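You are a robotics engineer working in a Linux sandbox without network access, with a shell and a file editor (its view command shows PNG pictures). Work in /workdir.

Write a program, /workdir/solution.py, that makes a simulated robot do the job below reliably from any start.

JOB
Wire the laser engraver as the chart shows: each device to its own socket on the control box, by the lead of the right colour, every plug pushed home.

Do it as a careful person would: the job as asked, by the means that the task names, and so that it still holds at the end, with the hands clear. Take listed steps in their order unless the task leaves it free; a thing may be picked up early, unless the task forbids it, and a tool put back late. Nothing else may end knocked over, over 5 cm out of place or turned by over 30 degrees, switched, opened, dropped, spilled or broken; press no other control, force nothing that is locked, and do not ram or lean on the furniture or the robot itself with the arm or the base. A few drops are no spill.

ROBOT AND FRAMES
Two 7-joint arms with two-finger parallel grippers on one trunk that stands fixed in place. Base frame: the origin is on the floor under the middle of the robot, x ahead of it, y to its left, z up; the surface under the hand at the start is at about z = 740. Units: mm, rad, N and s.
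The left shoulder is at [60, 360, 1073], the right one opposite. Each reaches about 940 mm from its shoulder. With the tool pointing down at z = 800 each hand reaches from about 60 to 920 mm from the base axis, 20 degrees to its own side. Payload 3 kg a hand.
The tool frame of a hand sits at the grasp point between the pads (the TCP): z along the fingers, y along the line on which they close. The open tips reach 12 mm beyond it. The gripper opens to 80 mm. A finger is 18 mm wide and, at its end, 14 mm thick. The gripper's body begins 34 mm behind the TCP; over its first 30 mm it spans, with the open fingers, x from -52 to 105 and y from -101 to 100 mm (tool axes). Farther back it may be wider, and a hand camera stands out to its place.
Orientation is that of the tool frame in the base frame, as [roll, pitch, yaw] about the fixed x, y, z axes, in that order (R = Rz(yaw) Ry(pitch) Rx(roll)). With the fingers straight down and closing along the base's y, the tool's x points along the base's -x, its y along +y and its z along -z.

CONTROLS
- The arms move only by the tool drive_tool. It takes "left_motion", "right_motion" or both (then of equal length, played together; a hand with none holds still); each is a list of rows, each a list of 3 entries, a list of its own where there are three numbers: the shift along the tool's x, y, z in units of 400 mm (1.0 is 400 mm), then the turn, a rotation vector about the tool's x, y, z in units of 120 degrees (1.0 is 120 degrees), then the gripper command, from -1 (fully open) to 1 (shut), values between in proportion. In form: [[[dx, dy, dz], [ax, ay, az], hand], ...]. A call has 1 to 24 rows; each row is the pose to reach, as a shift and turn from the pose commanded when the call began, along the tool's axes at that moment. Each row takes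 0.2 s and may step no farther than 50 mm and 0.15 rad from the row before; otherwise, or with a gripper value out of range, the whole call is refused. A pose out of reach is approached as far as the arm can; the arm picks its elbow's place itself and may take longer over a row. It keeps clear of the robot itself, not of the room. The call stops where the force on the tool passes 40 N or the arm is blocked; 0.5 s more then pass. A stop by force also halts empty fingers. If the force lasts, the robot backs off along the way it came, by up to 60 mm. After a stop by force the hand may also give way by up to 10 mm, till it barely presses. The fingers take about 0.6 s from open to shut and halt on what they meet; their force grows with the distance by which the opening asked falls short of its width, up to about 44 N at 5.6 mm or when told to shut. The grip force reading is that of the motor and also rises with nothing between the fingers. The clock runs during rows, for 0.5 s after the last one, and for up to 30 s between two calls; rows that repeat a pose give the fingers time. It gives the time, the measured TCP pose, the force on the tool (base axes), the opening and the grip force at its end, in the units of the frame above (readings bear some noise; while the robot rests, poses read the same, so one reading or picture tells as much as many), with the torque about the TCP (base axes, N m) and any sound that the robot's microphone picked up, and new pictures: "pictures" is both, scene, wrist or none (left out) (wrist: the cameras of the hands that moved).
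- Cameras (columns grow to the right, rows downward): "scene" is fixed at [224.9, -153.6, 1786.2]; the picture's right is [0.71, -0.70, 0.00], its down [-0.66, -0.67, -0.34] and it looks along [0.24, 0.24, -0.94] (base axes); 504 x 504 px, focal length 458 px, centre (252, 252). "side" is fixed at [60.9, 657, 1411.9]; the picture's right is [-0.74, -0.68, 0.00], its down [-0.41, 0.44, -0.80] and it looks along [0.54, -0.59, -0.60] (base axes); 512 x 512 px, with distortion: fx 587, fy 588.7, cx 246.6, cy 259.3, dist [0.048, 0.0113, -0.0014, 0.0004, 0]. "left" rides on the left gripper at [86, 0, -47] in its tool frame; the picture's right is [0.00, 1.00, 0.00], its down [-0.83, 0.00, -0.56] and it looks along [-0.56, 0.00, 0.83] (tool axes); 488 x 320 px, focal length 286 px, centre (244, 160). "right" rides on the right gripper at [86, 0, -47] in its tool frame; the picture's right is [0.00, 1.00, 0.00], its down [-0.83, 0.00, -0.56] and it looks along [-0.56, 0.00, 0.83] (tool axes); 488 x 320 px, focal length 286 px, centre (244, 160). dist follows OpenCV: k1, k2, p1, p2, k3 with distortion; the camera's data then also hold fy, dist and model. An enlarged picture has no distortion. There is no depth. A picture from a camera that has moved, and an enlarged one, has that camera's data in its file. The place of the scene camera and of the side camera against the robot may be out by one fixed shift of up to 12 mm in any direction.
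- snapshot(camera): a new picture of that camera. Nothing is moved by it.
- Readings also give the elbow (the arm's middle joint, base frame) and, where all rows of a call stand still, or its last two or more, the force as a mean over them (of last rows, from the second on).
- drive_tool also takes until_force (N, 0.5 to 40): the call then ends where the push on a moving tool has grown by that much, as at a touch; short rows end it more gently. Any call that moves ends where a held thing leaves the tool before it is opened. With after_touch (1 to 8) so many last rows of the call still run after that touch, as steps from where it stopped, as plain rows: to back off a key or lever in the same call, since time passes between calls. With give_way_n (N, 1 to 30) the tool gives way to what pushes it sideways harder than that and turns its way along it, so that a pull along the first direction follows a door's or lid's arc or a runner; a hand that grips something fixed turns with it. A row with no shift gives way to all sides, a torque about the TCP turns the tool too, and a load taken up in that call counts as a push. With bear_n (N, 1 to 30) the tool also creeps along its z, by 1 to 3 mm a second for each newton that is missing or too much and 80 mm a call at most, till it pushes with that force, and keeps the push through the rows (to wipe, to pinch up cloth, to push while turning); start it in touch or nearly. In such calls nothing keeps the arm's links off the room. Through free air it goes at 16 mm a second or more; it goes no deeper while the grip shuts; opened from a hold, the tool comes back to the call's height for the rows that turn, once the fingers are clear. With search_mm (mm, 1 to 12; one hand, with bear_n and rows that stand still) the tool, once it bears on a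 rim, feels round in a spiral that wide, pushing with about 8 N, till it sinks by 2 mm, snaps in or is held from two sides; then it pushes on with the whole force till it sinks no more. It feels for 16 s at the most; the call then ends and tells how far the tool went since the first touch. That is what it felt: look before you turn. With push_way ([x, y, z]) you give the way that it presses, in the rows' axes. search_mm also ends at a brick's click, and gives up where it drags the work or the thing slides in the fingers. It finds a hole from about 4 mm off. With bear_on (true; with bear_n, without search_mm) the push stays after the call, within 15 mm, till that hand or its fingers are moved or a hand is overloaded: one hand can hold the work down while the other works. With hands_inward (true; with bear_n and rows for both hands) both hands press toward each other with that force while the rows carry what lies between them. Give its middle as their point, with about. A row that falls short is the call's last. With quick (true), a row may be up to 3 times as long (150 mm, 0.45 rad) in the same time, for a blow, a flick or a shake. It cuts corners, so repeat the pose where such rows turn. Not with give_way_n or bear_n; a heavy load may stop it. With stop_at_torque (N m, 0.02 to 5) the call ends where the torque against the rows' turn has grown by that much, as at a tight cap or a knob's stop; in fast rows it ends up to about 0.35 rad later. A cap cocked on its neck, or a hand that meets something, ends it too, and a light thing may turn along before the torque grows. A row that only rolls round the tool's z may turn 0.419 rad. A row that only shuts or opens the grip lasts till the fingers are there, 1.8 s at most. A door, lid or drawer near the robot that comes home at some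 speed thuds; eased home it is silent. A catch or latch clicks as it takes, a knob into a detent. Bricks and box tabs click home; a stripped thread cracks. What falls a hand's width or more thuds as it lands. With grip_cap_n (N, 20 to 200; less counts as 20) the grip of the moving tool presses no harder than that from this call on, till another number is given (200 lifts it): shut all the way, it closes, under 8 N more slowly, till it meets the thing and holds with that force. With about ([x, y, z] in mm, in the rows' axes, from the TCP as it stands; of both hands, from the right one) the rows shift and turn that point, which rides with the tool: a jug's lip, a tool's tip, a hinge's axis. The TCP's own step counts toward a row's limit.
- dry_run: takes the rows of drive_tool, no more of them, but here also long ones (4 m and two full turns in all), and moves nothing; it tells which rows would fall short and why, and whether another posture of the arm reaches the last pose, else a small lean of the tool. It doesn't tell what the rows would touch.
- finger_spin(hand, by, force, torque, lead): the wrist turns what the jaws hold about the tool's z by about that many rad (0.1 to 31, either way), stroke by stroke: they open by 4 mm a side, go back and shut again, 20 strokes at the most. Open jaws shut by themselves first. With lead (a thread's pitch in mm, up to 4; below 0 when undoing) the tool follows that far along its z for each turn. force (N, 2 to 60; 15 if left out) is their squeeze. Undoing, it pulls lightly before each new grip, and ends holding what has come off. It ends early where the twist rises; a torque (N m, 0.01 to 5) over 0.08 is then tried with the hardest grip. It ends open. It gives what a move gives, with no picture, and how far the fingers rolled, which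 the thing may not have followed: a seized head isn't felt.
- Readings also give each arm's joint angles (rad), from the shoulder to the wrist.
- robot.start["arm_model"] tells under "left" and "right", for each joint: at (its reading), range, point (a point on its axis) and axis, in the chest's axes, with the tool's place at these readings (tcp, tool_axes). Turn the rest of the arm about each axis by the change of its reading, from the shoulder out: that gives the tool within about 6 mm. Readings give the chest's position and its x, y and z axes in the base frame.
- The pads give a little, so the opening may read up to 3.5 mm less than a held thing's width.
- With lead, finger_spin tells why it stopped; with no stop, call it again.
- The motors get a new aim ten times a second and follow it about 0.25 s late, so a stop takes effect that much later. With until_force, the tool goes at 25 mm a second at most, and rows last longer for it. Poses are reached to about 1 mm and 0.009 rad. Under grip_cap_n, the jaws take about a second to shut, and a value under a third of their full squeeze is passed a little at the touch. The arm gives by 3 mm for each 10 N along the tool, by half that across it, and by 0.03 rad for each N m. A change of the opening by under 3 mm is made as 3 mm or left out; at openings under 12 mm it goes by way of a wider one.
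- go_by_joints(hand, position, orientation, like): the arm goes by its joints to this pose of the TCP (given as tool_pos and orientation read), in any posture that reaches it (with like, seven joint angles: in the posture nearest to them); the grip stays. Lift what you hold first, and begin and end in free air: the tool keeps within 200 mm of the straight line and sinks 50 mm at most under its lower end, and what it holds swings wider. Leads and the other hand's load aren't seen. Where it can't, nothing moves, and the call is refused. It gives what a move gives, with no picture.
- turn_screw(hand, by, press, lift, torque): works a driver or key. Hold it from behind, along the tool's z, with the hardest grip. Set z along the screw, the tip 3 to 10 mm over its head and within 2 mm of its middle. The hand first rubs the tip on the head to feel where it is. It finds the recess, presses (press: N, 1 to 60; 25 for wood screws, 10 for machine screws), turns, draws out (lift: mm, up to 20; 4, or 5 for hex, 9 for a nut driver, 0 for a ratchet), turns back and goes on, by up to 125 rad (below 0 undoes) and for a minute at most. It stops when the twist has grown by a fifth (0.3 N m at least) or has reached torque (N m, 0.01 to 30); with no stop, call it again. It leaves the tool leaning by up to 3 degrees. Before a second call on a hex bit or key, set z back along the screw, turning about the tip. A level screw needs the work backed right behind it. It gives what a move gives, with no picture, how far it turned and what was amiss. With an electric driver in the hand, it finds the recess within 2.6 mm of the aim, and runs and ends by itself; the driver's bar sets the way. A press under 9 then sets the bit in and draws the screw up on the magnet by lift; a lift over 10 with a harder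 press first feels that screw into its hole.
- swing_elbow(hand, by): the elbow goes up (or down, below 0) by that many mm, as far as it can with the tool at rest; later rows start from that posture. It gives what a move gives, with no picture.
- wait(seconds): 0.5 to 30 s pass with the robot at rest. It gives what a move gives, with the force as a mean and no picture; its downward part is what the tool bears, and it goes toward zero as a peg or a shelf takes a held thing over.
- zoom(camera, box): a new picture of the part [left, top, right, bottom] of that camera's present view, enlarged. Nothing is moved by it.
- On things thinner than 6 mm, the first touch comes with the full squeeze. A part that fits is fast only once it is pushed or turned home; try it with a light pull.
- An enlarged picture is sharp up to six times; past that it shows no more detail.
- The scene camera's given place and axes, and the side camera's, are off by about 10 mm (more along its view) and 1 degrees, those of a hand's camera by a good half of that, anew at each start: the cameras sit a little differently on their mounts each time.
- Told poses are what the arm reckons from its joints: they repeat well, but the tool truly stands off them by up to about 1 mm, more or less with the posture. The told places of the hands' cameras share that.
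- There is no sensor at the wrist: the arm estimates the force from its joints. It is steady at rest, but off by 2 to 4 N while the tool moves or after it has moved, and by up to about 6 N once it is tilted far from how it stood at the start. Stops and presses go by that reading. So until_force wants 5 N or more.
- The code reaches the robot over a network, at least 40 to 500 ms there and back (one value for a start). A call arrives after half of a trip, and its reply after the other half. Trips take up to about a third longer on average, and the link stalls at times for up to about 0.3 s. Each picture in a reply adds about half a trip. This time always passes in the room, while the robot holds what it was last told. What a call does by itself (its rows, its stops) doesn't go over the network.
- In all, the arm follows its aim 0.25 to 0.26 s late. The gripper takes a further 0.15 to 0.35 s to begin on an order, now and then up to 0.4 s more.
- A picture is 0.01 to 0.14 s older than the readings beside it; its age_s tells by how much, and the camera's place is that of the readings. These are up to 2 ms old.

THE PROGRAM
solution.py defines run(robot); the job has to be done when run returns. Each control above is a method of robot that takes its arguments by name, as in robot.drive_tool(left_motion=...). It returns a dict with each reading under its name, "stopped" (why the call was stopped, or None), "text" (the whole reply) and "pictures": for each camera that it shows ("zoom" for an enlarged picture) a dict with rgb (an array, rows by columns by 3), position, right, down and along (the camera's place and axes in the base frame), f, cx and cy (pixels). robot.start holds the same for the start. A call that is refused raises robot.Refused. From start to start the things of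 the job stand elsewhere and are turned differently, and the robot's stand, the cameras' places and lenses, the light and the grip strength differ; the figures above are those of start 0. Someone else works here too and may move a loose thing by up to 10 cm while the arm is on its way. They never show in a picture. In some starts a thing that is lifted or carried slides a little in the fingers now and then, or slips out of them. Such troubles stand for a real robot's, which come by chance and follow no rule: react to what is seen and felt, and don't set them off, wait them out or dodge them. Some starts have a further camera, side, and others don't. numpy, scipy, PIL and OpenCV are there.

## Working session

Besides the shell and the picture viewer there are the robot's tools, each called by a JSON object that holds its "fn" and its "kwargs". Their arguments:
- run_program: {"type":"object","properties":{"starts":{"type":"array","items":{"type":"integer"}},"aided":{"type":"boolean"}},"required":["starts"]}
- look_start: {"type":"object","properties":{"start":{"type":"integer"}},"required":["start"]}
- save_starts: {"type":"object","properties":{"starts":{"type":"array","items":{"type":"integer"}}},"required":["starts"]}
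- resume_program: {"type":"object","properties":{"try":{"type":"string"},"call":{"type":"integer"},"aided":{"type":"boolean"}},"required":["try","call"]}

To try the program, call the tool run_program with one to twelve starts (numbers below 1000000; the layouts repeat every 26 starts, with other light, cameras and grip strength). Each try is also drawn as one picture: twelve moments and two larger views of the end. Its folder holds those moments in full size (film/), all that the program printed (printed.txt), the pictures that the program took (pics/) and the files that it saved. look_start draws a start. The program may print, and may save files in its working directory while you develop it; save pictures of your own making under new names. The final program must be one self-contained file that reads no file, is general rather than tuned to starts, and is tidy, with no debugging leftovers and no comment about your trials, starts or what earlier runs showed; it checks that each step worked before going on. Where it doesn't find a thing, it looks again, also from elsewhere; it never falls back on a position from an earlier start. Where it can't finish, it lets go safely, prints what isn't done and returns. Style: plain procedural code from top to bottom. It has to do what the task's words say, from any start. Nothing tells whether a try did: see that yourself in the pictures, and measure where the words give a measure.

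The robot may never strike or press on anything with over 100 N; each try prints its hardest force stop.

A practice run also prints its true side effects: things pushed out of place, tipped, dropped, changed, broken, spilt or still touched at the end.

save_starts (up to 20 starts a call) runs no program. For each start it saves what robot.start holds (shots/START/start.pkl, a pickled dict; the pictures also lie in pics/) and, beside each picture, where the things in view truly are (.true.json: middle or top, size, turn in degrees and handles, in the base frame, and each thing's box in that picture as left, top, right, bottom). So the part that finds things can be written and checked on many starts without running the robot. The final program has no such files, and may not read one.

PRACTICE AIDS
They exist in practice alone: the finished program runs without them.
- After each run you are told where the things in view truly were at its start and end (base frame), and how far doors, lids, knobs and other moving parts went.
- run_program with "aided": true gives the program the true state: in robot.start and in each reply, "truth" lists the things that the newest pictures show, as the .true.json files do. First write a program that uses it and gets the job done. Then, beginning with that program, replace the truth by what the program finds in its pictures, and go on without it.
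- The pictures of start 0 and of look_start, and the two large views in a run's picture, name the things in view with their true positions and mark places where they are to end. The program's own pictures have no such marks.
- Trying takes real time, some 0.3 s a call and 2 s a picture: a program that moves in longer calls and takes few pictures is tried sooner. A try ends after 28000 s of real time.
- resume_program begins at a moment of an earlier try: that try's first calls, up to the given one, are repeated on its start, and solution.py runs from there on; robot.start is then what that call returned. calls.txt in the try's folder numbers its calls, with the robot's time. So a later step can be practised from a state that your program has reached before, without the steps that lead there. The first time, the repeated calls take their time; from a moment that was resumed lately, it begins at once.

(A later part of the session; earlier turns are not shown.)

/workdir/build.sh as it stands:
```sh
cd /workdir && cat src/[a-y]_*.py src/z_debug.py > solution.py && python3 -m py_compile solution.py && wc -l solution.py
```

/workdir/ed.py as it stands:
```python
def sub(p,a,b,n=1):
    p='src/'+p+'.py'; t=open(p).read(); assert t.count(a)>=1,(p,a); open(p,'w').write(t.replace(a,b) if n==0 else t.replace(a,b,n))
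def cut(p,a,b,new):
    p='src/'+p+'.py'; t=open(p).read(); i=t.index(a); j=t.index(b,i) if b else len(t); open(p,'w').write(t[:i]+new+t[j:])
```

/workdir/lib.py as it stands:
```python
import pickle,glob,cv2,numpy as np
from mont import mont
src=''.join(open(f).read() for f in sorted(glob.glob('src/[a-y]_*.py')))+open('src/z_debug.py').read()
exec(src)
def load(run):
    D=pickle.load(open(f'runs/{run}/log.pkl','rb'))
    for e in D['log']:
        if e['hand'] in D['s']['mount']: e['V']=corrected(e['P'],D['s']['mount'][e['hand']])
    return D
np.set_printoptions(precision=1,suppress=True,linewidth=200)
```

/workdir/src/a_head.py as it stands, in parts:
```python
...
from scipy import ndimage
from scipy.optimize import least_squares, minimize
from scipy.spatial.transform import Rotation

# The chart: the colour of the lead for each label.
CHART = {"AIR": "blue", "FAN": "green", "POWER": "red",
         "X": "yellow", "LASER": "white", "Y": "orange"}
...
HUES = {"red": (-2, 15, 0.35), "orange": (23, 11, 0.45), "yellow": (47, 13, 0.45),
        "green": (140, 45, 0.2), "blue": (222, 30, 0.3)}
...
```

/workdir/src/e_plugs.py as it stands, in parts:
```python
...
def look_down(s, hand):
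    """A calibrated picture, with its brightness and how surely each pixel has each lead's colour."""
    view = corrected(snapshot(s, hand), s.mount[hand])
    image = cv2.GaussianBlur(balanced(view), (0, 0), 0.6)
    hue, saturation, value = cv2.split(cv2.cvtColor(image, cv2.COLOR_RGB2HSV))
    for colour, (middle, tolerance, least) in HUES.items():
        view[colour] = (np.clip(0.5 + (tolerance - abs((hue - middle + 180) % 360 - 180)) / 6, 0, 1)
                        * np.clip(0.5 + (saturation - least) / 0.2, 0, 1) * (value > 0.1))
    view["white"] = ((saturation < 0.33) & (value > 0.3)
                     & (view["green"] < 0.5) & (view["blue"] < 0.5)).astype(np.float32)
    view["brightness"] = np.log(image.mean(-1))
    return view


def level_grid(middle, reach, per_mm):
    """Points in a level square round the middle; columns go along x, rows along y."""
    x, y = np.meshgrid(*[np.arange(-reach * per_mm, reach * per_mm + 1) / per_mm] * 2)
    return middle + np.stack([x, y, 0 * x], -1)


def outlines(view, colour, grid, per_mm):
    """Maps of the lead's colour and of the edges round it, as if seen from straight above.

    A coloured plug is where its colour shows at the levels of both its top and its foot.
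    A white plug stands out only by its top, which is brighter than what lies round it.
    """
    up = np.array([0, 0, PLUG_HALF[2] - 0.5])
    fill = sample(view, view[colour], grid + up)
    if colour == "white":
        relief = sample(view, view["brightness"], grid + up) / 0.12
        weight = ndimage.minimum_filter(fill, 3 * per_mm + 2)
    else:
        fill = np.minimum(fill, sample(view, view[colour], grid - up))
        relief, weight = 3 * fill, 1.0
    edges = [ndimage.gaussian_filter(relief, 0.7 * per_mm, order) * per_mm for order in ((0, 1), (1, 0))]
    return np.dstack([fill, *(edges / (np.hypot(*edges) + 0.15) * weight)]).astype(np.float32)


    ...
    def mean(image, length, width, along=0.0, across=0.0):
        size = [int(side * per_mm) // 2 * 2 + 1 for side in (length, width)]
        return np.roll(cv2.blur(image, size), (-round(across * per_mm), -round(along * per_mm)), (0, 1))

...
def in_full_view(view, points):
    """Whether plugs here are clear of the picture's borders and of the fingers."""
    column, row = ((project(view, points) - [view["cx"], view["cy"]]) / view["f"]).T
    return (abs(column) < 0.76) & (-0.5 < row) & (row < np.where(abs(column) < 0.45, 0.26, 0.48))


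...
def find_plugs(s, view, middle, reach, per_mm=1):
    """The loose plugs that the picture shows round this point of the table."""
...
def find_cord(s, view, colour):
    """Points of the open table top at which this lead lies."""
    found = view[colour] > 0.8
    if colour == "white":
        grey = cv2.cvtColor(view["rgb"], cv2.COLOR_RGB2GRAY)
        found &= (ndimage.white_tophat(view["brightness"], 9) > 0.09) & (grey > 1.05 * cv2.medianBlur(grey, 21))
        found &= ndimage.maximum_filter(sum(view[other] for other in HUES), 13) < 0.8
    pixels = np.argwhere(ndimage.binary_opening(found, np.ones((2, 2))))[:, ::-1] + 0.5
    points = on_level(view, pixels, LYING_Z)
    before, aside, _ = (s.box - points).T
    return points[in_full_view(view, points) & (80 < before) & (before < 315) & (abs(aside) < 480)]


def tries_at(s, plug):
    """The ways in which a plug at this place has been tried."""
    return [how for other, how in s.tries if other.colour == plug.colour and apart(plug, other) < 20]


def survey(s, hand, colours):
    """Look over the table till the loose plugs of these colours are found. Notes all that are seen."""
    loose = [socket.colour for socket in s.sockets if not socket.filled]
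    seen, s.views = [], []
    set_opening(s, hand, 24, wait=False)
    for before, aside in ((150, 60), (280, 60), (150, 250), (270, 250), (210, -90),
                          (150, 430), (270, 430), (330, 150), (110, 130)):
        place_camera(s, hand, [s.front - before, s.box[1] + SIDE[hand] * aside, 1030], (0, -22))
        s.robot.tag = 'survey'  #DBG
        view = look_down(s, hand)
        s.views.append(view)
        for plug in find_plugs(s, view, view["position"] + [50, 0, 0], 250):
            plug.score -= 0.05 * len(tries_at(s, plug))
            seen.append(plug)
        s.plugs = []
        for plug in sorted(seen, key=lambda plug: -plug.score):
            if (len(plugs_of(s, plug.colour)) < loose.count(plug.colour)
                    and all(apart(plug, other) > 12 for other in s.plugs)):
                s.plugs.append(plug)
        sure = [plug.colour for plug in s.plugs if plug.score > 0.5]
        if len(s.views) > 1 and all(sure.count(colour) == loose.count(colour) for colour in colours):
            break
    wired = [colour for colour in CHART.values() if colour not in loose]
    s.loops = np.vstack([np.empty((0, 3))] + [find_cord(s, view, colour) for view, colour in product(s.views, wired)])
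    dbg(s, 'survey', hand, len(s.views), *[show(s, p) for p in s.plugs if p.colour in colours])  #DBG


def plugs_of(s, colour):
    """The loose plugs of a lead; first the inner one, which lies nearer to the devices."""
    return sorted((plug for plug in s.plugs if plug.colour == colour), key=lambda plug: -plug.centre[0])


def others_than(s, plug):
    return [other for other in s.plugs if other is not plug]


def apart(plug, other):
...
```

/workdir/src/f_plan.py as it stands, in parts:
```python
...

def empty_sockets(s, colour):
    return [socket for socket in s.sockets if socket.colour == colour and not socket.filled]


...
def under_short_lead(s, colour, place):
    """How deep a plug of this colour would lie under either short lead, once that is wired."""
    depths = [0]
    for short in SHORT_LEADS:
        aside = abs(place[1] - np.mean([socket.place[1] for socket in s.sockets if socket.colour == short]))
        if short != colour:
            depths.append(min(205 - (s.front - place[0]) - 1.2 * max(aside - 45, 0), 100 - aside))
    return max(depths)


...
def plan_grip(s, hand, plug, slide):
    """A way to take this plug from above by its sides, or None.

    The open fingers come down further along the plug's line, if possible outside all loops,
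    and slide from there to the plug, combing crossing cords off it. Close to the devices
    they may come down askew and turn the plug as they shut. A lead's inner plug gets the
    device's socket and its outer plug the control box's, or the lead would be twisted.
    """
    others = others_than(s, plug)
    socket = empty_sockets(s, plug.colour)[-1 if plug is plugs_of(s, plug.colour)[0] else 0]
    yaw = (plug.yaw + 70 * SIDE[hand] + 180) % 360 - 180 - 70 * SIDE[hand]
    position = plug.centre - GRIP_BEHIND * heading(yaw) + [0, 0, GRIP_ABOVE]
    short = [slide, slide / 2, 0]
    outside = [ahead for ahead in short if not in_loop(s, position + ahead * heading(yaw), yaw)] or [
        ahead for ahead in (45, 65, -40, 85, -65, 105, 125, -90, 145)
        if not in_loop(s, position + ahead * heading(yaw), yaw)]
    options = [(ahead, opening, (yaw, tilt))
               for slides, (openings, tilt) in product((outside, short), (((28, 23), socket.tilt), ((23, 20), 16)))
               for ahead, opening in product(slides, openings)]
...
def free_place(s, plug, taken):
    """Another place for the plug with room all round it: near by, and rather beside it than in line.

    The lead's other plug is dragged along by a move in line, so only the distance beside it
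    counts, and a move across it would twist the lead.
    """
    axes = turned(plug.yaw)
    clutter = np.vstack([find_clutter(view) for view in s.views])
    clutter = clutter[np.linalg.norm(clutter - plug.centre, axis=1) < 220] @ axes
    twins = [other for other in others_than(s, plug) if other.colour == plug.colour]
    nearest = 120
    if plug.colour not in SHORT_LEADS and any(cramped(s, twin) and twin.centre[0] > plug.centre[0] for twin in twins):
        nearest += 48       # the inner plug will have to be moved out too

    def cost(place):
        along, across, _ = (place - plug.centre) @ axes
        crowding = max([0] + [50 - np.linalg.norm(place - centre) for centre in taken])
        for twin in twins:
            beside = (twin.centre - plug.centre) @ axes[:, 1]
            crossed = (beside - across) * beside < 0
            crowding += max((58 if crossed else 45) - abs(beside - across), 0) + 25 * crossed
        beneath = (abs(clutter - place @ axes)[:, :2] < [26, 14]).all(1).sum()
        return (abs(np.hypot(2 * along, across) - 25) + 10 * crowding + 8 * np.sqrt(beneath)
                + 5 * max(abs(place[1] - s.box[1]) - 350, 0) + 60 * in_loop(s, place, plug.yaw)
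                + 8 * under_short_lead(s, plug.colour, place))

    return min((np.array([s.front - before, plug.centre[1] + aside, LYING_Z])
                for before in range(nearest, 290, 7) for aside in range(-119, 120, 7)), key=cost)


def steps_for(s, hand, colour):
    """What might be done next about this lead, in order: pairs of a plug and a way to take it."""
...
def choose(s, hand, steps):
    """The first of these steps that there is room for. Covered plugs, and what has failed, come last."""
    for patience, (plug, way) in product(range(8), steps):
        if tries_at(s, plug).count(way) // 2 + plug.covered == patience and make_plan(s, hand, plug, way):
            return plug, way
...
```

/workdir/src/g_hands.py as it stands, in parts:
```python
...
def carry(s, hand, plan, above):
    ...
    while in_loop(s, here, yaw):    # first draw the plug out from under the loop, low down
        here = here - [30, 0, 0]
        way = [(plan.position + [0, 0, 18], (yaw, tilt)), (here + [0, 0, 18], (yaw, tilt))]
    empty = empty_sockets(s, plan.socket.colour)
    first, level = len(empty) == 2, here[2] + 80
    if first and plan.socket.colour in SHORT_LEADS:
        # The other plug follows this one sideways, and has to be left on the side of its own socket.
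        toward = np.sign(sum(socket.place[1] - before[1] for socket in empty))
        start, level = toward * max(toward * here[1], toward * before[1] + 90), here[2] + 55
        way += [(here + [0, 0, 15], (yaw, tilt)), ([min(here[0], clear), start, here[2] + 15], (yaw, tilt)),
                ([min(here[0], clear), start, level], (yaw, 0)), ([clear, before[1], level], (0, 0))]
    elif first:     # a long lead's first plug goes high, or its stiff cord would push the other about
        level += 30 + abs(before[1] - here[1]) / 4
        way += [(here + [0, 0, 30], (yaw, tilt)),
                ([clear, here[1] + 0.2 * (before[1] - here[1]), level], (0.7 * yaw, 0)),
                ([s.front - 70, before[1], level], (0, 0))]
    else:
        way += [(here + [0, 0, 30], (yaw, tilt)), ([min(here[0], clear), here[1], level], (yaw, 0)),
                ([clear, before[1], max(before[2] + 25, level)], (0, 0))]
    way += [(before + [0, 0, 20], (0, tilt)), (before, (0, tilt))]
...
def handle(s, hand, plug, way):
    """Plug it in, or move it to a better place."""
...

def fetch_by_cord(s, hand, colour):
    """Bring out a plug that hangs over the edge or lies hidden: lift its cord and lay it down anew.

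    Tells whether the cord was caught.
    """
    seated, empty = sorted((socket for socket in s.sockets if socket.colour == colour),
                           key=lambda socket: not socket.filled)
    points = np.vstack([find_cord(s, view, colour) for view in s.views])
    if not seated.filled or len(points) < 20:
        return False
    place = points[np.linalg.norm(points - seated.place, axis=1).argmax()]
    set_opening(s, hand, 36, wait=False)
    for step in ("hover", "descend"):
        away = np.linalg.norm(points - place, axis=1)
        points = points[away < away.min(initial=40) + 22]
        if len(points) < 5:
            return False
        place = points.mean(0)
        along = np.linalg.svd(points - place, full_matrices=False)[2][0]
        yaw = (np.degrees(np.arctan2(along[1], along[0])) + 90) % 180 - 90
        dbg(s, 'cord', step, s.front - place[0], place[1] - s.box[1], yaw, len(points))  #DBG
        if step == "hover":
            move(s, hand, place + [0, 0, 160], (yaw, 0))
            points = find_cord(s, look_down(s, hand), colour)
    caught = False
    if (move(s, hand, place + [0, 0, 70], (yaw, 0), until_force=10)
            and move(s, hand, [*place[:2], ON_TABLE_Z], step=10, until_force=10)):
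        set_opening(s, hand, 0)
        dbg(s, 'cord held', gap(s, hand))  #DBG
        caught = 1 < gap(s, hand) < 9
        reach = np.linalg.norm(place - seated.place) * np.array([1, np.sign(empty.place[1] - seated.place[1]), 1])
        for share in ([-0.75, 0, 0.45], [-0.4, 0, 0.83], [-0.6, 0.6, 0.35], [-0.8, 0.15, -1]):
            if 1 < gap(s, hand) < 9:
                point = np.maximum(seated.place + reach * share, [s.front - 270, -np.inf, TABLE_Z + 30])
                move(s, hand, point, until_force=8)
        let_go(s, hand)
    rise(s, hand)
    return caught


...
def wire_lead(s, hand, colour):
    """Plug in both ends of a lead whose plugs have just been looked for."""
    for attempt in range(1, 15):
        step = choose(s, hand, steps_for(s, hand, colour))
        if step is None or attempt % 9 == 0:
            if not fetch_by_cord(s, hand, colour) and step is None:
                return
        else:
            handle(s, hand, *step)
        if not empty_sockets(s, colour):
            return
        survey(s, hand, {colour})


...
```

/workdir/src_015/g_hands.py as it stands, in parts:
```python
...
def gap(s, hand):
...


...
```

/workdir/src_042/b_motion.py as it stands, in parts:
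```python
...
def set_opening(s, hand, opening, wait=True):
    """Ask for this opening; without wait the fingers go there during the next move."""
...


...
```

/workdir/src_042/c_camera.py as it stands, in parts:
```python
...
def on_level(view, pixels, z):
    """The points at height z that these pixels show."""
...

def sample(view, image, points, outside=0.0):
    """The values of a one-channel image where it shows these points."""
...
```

View /workdir/v/a.png

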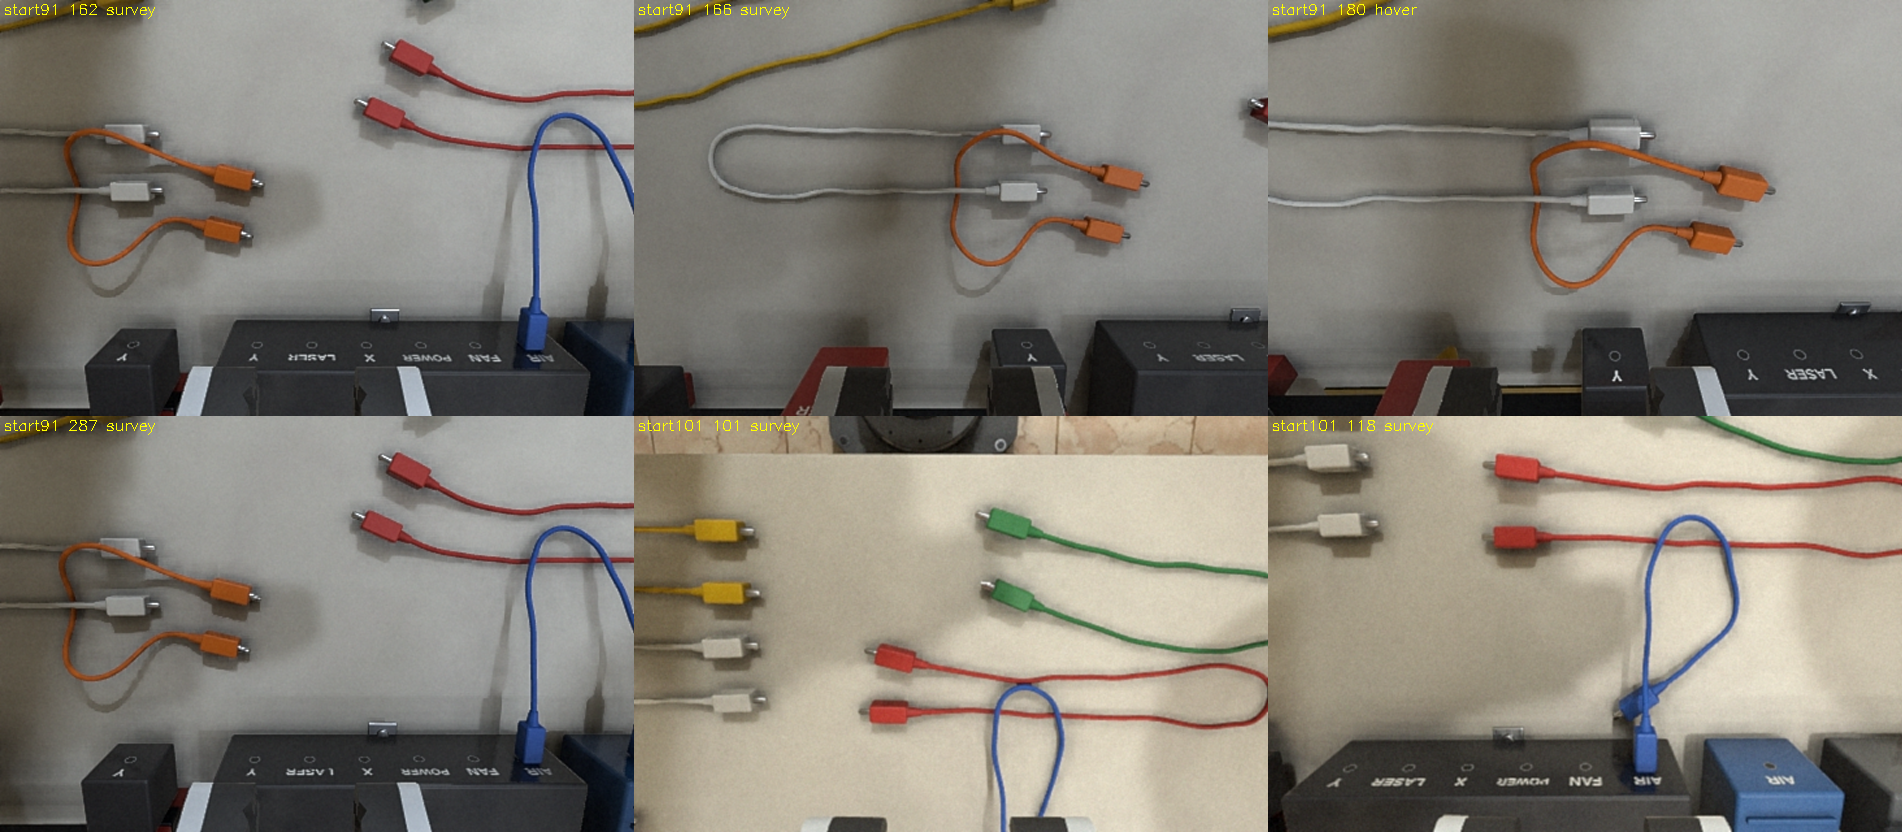

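```bash
cd /workdir && cat > t_mend.py <<'E'
import sys
from lib import *
import lib
class R:
    def snapshot(self,camera): return {'pictures':{camera:self.P}}
def mend(view,size,mode):
    out=dict(view)
    for c in HUES:
        closed=ndimage.grey_closing(view[c],footprint=cv2.getStructuringElement(cv2.MORPH_ELLIPSE,(size,size)))
        if mode=='masked':
            other=ndimage.maximum_filter(sum(view[o] for o in HUES if o!=c),3).clip(0,1)
            closed=np.maximum(view[c],closed*other)
        out[c]=closed
    return out
res={}
cases=[]
for run in sys.argv[1:]:
    D=load(run); s=SimpleNamespace(**D['s']); s.robot=R(); last=-9
    for e in D['log']:
        if e['tag'] not in('survey','hover') or not e['truth']: continue
        T=[t for t in e['truth'] if t['name'].endswith('plug') and t['centre'][2]<752 and t['centre'][2]>740 and not t['name'].startswith('white')]
        T=[t for t in T if in_full_view(e['V'],np.array(t['centre'],float)) and s.front-t['centre'][0]>8]
        if not T: continue
        s.robot.P=e['P']; v=look_down(s,e['hand'])
        # only where a plug is partly hidden
        hid=[t for t in T if sample(v,v[t['name'].split()[0]],level_grid(np.array(t['centre'],float)+[0,0,6],5,1)).mean()<0.85]
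        if hid: cases.append((run,e['n'],e['tag'],s,v,hid))
print(len(cases))
rng=np.random.default_rng(0)
for run,n,tag,s,v,hid in [cases[i] for i in sorted(rng.permutation(len(cases))[:45])]:
    for t in hid[:1]:
        c=t['name'].split()[0]; line=f'{run[4:]} {n} {tag[0]} {c}'
        for k in s.sockets: k.filled=k.colour!=c
        for name,vv in (('raw',v),('m9',mend(v,9,'masked')),('m13',mend(v,13,'masked')),('u7',mend(v,7,'all')),('u9',mend(v,9,'all'))):
            P=[p for p in find_plugs(s,vv,np.array(t['centre'],float),45,2 if tag=='hover' else 1) if np.linalg.norm((p.centre-t['centre'])[:2])<12]
            line+=f' | {name} '+(f"{P[0].score:.2f} e{np.linalg.norm((P[0].centre-t['centre'])[:2]):.1f} {P[0].yaw:4.0f}" if P else '      -       ')
        print(line)
E
time python3 t_mend.py 042_start90 042_start96 042_start89 034_start67 034_start63 042_start103 034_start55
```

```text
132
start90 146 s red | raw 0.29 e10.0   60 | m9 0.40 e2.0  -90 | m13 0.44 e2.0  -90 | u7 0.30 e10.0   60 | u9 0.39 e2.0  -90
start90 261 s blue | raw       -        | m9       -        | m13 0.23 e1.4  -80 | u7       -        | u9 0.21 e1.4  -80
start90 292 s blue | raw       -        | m9 0.39 e2.0   70 | m13 0.43 e1.0  -90 | u7       -        | u9 0.42 e2.0   70
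start90 316 s blue | raw       -        | m9 0.33 e2.2  -90 | m13 0.37 e2.0  -90 | u7       -        | u9 0.37 e2.2  -90
start90 318 s blue | raw       -        | m9 0.43 e1.0  -80 | m13 0.46 e1.0  -90 | u7       -        | u9 0.54 e2.0  -80
start90 322 s yellow | raw       -        | m9       -        | m13       -        | u7       -        | u9       -       
start90 330 s yellow | raw 0.22 e1.4   40 | m9 0.22 e1.4   40 | m13 0.22 e1.4   40 | u7 0.28 e1.4   40 | u9 0.29 e1.4   40
start90 355 s blue | raw       -        | m9 0.33 e1.4  -90 | m13 0.37 e1.0  -90 | u7       -        | u9 0.39 e2.2  -90
start90 384 s blue | raw       -        | m9 0.32 e1.4  -90 | m13 0.36 e1.4  -90 | u7       -        | u9 0.38 e2.2  -90
start90 407 s blue | raw       -        | m9 0.33 e1.4  -90 | m13 0.38 e2.2  -90 | u7       -        | u9 0.38 e1.4  -90
start90 443 s blue | raw       -        | m9 0.34 e1.4  -90 | m13 0.37 e1.4  -90 | u7       -        | u9 0.39 e1.4  -90
start90 482 h yellow | raw       -        | m9       -        | m13       -        | u7       -        | u9       -       
start90 503 s blue | raw       -        | m9 0.45 e1.0  -90 | m13 0.48 e1.0  -90 | u7       -        | u9 0.52 e2.0  -80
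start90 505 h blue | raw       -        | m9       -        | m13       -        | u7       -        | u9       -       
start90 526 s blue | raw       -        | m9 0.43 e1.4  -80 | m13 0.46 e1.4  -80 | u7       -        | u9 0.53 e2.2  -80
start90 538 s yellow | raw       -        | m9       -        | m13       -        | u7       -        | u9       -       
start90 542 h yellow | raw       -        | m9       -        | m13       -        | u7       -        | u9       -       
start90 582 s blue | raw       -        | m9 0.31 e1.4  -80 | m13 0.36 e1.4  -90 | u7       -        | u9 0.36 e1.4  -80
start90 588 s yellow | raw 0.23 e2.2   90 | m9 0.23 e2.2   90 | m13 0.23 e2.2   90 | u7 0.30 e2.2   90 | u9 0.31 e2.2   90
start90 590 s blue | raw       -        | m9 0.51 e1.0  -80 | m13 0.55 e1.0  -80 | u7       -        | u9 0.63 e1.4  -80
start90 596 s blue | raw       -        | m9 0.38 e1.0  -90 | m13 0.41 e1.0  -90 | u7       -        | u9 0.42 e2.0  -90
start90 650 s blue | raw       -        | m9       -        | m13       -        | u7       -        | u9       -       
start90 698 s blue | raw       -        | m9       -        | m13       -        | u7       -        | u9       -       
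start90 720 s blue | raw       -        | m9 0.32 e1.0  -80 | m13 0.41 e1.0  -80 | u7       -        | u9 0.33 e1.0  -80
start90 734 s blue | raw       -        | m9       -        | m13 0.22 e2.2  -90 | u7       -        | u9       -       
start90 749 s blue | raw       -        | m9       -        | m13       -        | u7       -        | u9       -       
start90 759 s blue | raw       -        | m9       -        | m13 0.23 e2.2  -90 | u7       -        | u9       -       
start90 773 s blue | raw       -        | m9       -        | m13       -        | u7       -        | u9       -       
start90 775 s blue | raw       -        | m9       -        | m13       -        | u7       -        | u9       -       
start90 795 s blue | raw       -        | m9 0.37 e2.0  -80 | m13 0.42 e2.0  -80 | u7       -        | u9 0.39 e2.0  -80
start90 797 s blue | raw       -        | m9       -        | m13       -        | u7       -        | u9       -       
start90 799 s blue | raw       -        | m9       -        | m13       -        | u7       -        | u9       -       
start90 801 s blue | raw       -        | m9 0.31 e3.0  -90 | m13 0.37 e3.0  -90 | u7       -        | u9 0.33 e3.0  -90
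start96 106 s red | raw       -        | m9       -        | m13 0.35 e1.0 -120 | u7       -        | u9       -       
start96 108 s red | raw       -        | m9       -        | m13       -        | u7       -        | u9       -       
start96 112 h red | raw 0.25 e2.2 -115 | m9 0.25 e2.2 -115 | m13 0.25 e1.6 -115 | u7 0.26 e2.2 -115 | u9 0.26 e2.5 -115
start96 136 s red | raw       -        | m9 0.32 e1.0 -130 | m13 0.39 e1.0 -130 | u7       -        | u9 0.33 e1.0 -130
start67 329 s yellow | raw 0.35 e2.2   90 | m9 0.67 e2.2   90 | m13 0.68 e2.2   90 | u7 0.59 e2.2   90 | u9 0.66 e2.2   90
start67 331 s yellow | raw 0.26 e2.2   90 | m9 0.53 e2.2   90 | m13 0.55 e2.2   90 | u7 0.47 e2.2   90 | u9 0.52 e2.2   90
start67 333 s yellow | raw       -        | m9 0.59 e2.2   90 | m13 0.61 e2.2   90 | u7 0.40 e3.2   80 | u9 0.59 e2.2   90
start67 345 s yellow | raw 0.43 e2.8   90 | m9 0.64 e2.8   90 | m13 0.65 e2.8   90 | u7 0.57 e2.8   90 | u9 0.62 e2.8   90
start67 386 h yellow | raw 0.39 e10.5   90 | m9 0.47 e1.4   85 | m13 0.58 e1.1   85 | u7 0.39 e10.5   90 | u9 0.47 e1.4   85
start63 427 s yellow | raw       -        | m9       -        | m13 0.21 e1.4    0 | u7       -        | u9       -       
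start63 439 s yellow | raw 0.32 e10.0    0 | m9 0.32 e10.0    0 | m13 0.32 e10.0    0 | u7 0.35 e8.1   20 | u9 0.38 e6.1   20
start63 458 s yellow | raw       -        | m9       -        | m13 0.36 e8.5 -130 | u7       -        | u9       -       
real	0m37.127s
user	0m36.229s
sys	0m1.209s
```

```bash
cd /workdir && python3 - <<'E'
from ed import *
sub('e_plugs','''    view["brightness"] = np.log(image.mean(-1))
    return view
''','''    view["brightness"] = np.log(image.mean(-1))
    grey = cv2.cvtColor(view["rgb"], cv2.COLOR_RGB2GRAY)
    view["white cord"] = ((view["white"] > 0) & (ndimage.white_tophat(view["brightness"], 9) > 0.09)
                          & (grey > 1.05 * cv2.medianBlur(grey, 21)))
    return view


def uncovered(view, colour):
    """Where this colour shows, or seems to be hidden by a cord of another."""
    cords = sum(view[other] for other in (*HUES, "white cord") if other != colour).clip(0, 1)
    bridged = cv2.morphologyEx(view[colour], cv2.MORPH_CLOSE, cv2.getStructuringElement(cv2.MORPH_ELLIPSE, (13, 13)))
    return np.maximum(view[colour], bridged * ndimage.maximum_filter(cords, 3))
''')
sub('e_plugs','''    fill = sample(view, view[colour], grid + up)
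    if colour == "white":
''','''    if colour == "white":
        fill = sample(view, view[colour], grid + up)
''')
sub('e_plugs','''        fill = np.minimum(fill, sample(view, view[colour], grid - up))
''','''        whole = uncovered(view, colour)
        fill = np.minimum(sample(view, whole, grid + up), sample(view, whole, grid - up))
''')
sub('e_plugs','''        grey = cv2.cvtColor(view["rgb"], cv2.COLOR_RGB2GRAY)
        found &= (ndimage.white_tophat(view["brightness"], 9) > 0.09) & (grey > 1.05 * cv2.medianBlur(grey, 21))
        found &= ndimage.maximum_filter(sum(view[other] for other in HUES), 13) < 0.8
''','''        found = view["white cord"] & (ndimage.maximum_filter(sum(view[other] for other in HUES), 13) < 0.8)
''')
E
cat > t_det.py <<'E'
import sys,time
from lib import *
import lib
class R:
    def snapshot(self,camera): return {'pictures':{camera:self.P}}
new=lib.uncovered; old=lambda view,colour: view[colour]
stat={k:dict(n=0,hit=0,err=[],false=[]) for k in ('old','new')}
rng=np.random.default_rng(1)
for run in sys.argv[1:]:
    D=load(run); s=SimpleNamespace(**D['s']); s.robot=R()
    E=[e for e in D['log'] if e['tag'] in('survey','hover') and e['truth']]
    for i in sorted(rng.permutation(len(E))[:14]):
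        e=E[i]; s.robot.P=e['P']; v=look_down(s,e['hand'])
        A=[t for t in e['truth'] if t['name'].endswith('plug')]
        for k in s.sockets: k.filled=k.colour in('white','orange') or any(np.linalg.norm(t['centre']-k.place+[14,0,0])<6 for t in A)
        T=[t for t in A if 740<t['centre'][2]<752 and not t['name'].startswith('white') and in_full_view(v,np.array(t['centre'],float)) and s.front-t['centre'][0]>8]
        mid=on_level(v,np.array([244.,130.]),747)
        T=[t for t in T if np.abs((t['centre']-mid)[:2]).max()<180]
        for name,f in (('old',old),('new',new)):
            lib.uncovered=f; P=lib.find_plugs(s,v,mid,200); S=stat[name]
            for t in T:
                d=[np.linalg.norm((p.centre-t['centre'])[:2]) for p in P if p.colour==t['name'].split()[0]]
                S['n']+=1
                if d and min(d)<5: S['hit']+=1; S['err'].append(min(d))
            for p in P:
                if all(np.linalg.norm((p.centre-t['centre'])[:2])>12 for t in A): S['false'].append((run[4:],e['n'],p.colour,round(float(p.score),2)))
for k,S in stat.items(): print(k,S['n'],S['hit'],np.mean(S['err']).round(2),np.percentile(S['err'],98).round(2),len(S['false']),S['false'][:12])
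E
time python3 t_det.py 042_start90 042_start96 042_start89 034_start67 034_start63 042_start103 034_start55 042_start83 042_start93 042_start101 042_start86
```

```text
old 297 285 1.53 3.07 4 [('start96', 280, 'blue', 0.21), ('start63', 396, 'yellow', 0.4), ('start63', 396, 'yellow', 0.27), ('start63', 479, 'yellow', 0.33)]
new 297 289 1.55 3.2 6 [('start96', 223, 'blue', 0.28), ('start96', 280, 'blue', 0.34), ('start63', 396, 'yellow', 0.4), ('start63', 396, 'yellow', 0.27), ('start63', 479, 'yellow', 0.33), ('start55', 79, 'blue', 0.23)]
real	1m19.599s
user	1m33.187s
sys	0m8.014s
```

```bash
cd /workdir && python3 - <<'E'
from ed import *
sub('a_head','from scipy.optimize import least_squares, minimize\n','from scipy.optimize import least_squares\nfrom scipy.spatial import KDTree\n')
sub('g_hands','''        start, level = toward * max(toward * here[1], toward * before[1] + 90), here[2] + 55
        way += [(here + [0, 0, 15], (yaw, tilt)), ([min(here[0], clear), start, here[2] + 15], (yaw, tilt)),
                ([min(here[0], clear), start, level], (yaw, 0)), ([clear, before[1], level], (0, 0))]
''','''        aside = toward * max(toward * here[1], toward * before[1] + 110)
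        out, level, along = min(here[0], clear), here[2] + 55, np.clip(yaw, -80, 80)
        way += [(here + [0, 0, 15], (yaw, tilt)), ([out, here[1], here[2] + 15], (along, tilt)),
                ([out, aside, here[2] + 15], (along, tilt)), ([out, aside, level], (along, 0)),
                ([clear, before[1], level], (0, 0))]
''')
sub('e_plugs','''def others_than(s, plug):
    return [other for other in s.plugs if other is not plug]
''','''def others_than(s, plug):
    """The other loose plugs. A poor fit of a white one is more often a patch of the table."""
    return [other for other in s.plugs if other is not plug and (other.colour != "white" or other.score > 0.55)]
''')
sub('f_plan','''    The lead's other plug is dragged along by a move in line, so only the distance beside it
    counts, and a move across it would twist the lead.
''','''    The lead's other plug is dragged along by a move in line, so only the distance beside it
    counts. A move across it, or across its cord if it is seated, would twist the lead.
''')
sub('f_plan','''    nearest = 120
''','''    sockets = sorted((socket for socket in s.sockets if socket.colour == plug.colour), key=lambda socket: socket.filled)
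    empty_y, seated_y = (socket.place[1] for socket in sockets)
    nearest = 120
''')
sub('f_plan','''        beneath = (abs(''','''        if sockets[1].filled:
            crowding += max(70 - np.sign(empty_y - seated_y) * (place[1] - seated_y), 0) / 2
        beneath = (abs(''')
cut('g_hands','def fetch_by_cord','    set_opening(s, hand, 36','''def fetch_by_cord(s, hand, colour):
    """Bring out a plug that hangs over the edge or lies hidden: lift its cord and lay it down anew.

    The cord is taken far from the seated plug, clear of other cords and of earlier tries.
    """
    empty, seated = sockets_of(s, colour)
    points = cords_seen(s, [colour])
    if not seated.filled or len(points) < 20:
        return
    avoid = [cords_seen(s, set(CHART.values()) - {colour})] + [plug.centre for plug, _ in s.tries[-8:]]
    clearance = KDTree(np.vstack(avoid)).query(points)[0]
    place = points[np.argmax(np.linalg.norm(points - seated.place, axis=1) + 5 * np.minimum(clearance, 25))]
    s.tries.append((SimpleNamespace(colour=colour, centre=place), "fetch"))
''')
t=open('src/g_hands.py').read()
t=t.replace("        if len(points) < 5:\n            return False\n","        if len(points) < 5:\n            return\n").replace("    caught = False\n","").replace("        caught = 1 < gap(s, hand) < 9\n","").replace("    return caught\n","")
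open('src/g_hands.py','w').write(t)
cut('g_hands','    for attempt in range(1, 15):','        if not empty_sockets(s, colour):','''    fetches = 0
    for attempt in range(15):
        step = choose(s, hand, steps_for(s, hand, colour))
        if step and attempt != 9:
            handle(s, hand, *step)
        elif fetches < 4:
            fetches += 1
            fetch_by_cord(s, hand, colour)
        else:
            return
''')
sub('f_plan','''    sockets = sorted((socket for socket in s.sockets if socket.colour == plug.colour), key=lambda socket: socket.filled)
    empty_y, seated_y = (socket.place[1] for socket in sockets)
''','''    empty, seated = sockets_of(s, plug.colour)
''')
sub('f_plan','''        if sockets[1].filled:
            crowding += max(70 - np.sign(empty_y - seated_y) * (place[1] - seated_y), 0) / 2
''','''        if seated.filled:
            crowding += max(70 - np.sign(empty.place - seated.place)[1] * (place - seated.place)[1], 0) / 2
''')
sub('f_plan','''def empty_sockets(s, colour):
    return [socket for socket in s.sockets if socket.colour == colour and not socket.filled]
''','''def sockets_of(s, colour):
    """A lead's two sockets; first an empty one, or else that of the control box."""
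    return sorted((socket for socket in s.sockets if socket.colour == colour), key=lambda socket: socket.filled)


def empty_sockets(s, colour):
    return [socket for socket in sockets_of(s, colour) if not socket.filled]
''')
sub('f_plan','np.mean([socket.place[1] for socket in s.sockets if socket.colour == short])','np.mean([socket.place[1] for socket in sockets_of(s, short)])')
sub('e_plugs','''    wired = [colour for colour in CHART.values() if colour not in loose]
    s.loops = np.vstack([np.empty((0, 3))] + [find_cord(s, view, colour) for view, colour in product(s.views, wired)])
''','''    s.loops = cords_seen(s, set(CHART.values()) - set(loose))
''')
sub('e_plugs','def tries_at','''def cords_seen(s, colours):
    """Points at which the last survey showed these leads."""
    return np.vstack([np.empty((0, 3))] + [find_cord(s, *both) for both in product(s.views, colours)])


def tries_at''')
E
sh build.sh; python3 - <<'E'
from scipy.spatial import KDTree
import numpy as np
print(KDTree(np.empty((0,3))).query(np.ones((2,3))))
E
grep -n minimize src/*.py; sed -n '/^def fetch_by_cord/,/^def colours_left/p' src/g_hands.py
```

```text
1082 solution.py
(array([inf, inf]), array([0, 0]))
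def fetch_by_cord(s, hand, colour):
    """Bring out a plug that hangs over the edge or lies hidden: lift its cord and lay it down anew.

    The cord is taken far from the seated plug, clear of other cords and of earlier tries.
    """
    empty, seated = sockets_of(s, colour)
    points = cords_seen(s, [colour])
    if not seated.filled or len(points) < 20:
        return
    avoid = [cords_seen(s, set(CHART.values()) - {colour})] + [plug.centre for plug, _ in s.tries[-8:]]
    clearance = KDTree(np.vstack(avoid)).query(points)[0]
    place = points[np.argmax(np.linalg.norm(points - seated.place, axis=1) + 5 * np.minimum(clearance, 25))]
    s.tries.append((SimpleNamespace(colour=colour, centre=place), "fetch"))
    set_opening(s, hand, 36, wait=False)
    for step in ("hover", "descend"):
        away = np.linalg.norm(points - place, axis=1)
        points = points[away < away.min(initial=40) + 22]
        if len(points) < 5:
            return
        place = points.mean(0)
        along = np.linalg.svd(points - place, full_matrices=False)[2][0]
        yaw = (np.degrees(np.arctan2(along[1], along[0])) + 90) % 180 - 90
        dbg(s, 'cord', step, s.front - place[0], place[1] - s.box[1], yaw, len(points))  #DBG
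        if step == "hover":
            move(s, hand, place + [0, 0, 160], (yaw, 0))
            points = find_cord(s, look_down(s, hand), colour)
    if (move(s, hand, place + [0, 0, 70], (yaw, 0), until_force=10)
            and move(s, hand, [*place[:2], ON_TABLE_Z], step=10, until_force=10)):
        set_opening(s, hand, 0)
        dbg(s, 'cord held', gap(s, hand))  #DBG
        reach = np.linalg.norm(place - seated.place) * np.array([1, np.sign(empty.place[1] - seated.place[1]), 1])
        for share in ([-0.75, 0, 0.45], [-0.4, 0, 0.83], [-0.6, 0.6, 0.35], [-0.8, 0.15, -1]):
            if 1 < gap(s, hand) < 9:
                point = np.maximum(seated.place + reach * share, [s.front - 270, -np.inf, TABLE_Z + 30])
                move(s, hand, point, until_force=8)
        let_go(s, hand)
    rise(s, hand)


def colours_left(s, hand):
```

```bash
cd /workdir && python3 - <<'E'
from ed import *
sub('f_plan','''    socket = empty_sockets(s, plug.colour)[-1 if plug is plugs_of(s, plug.colour)[0] else 0]
''','''    outer = any(other.colour == plug.colour and other.centre[0] > plug.centre[0] for other in others)
    socket = empty_sockets(s, plug.colour)[0 if outer else -1]
''')
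E
sh build.sh
```

```text
1083 solution.py
```

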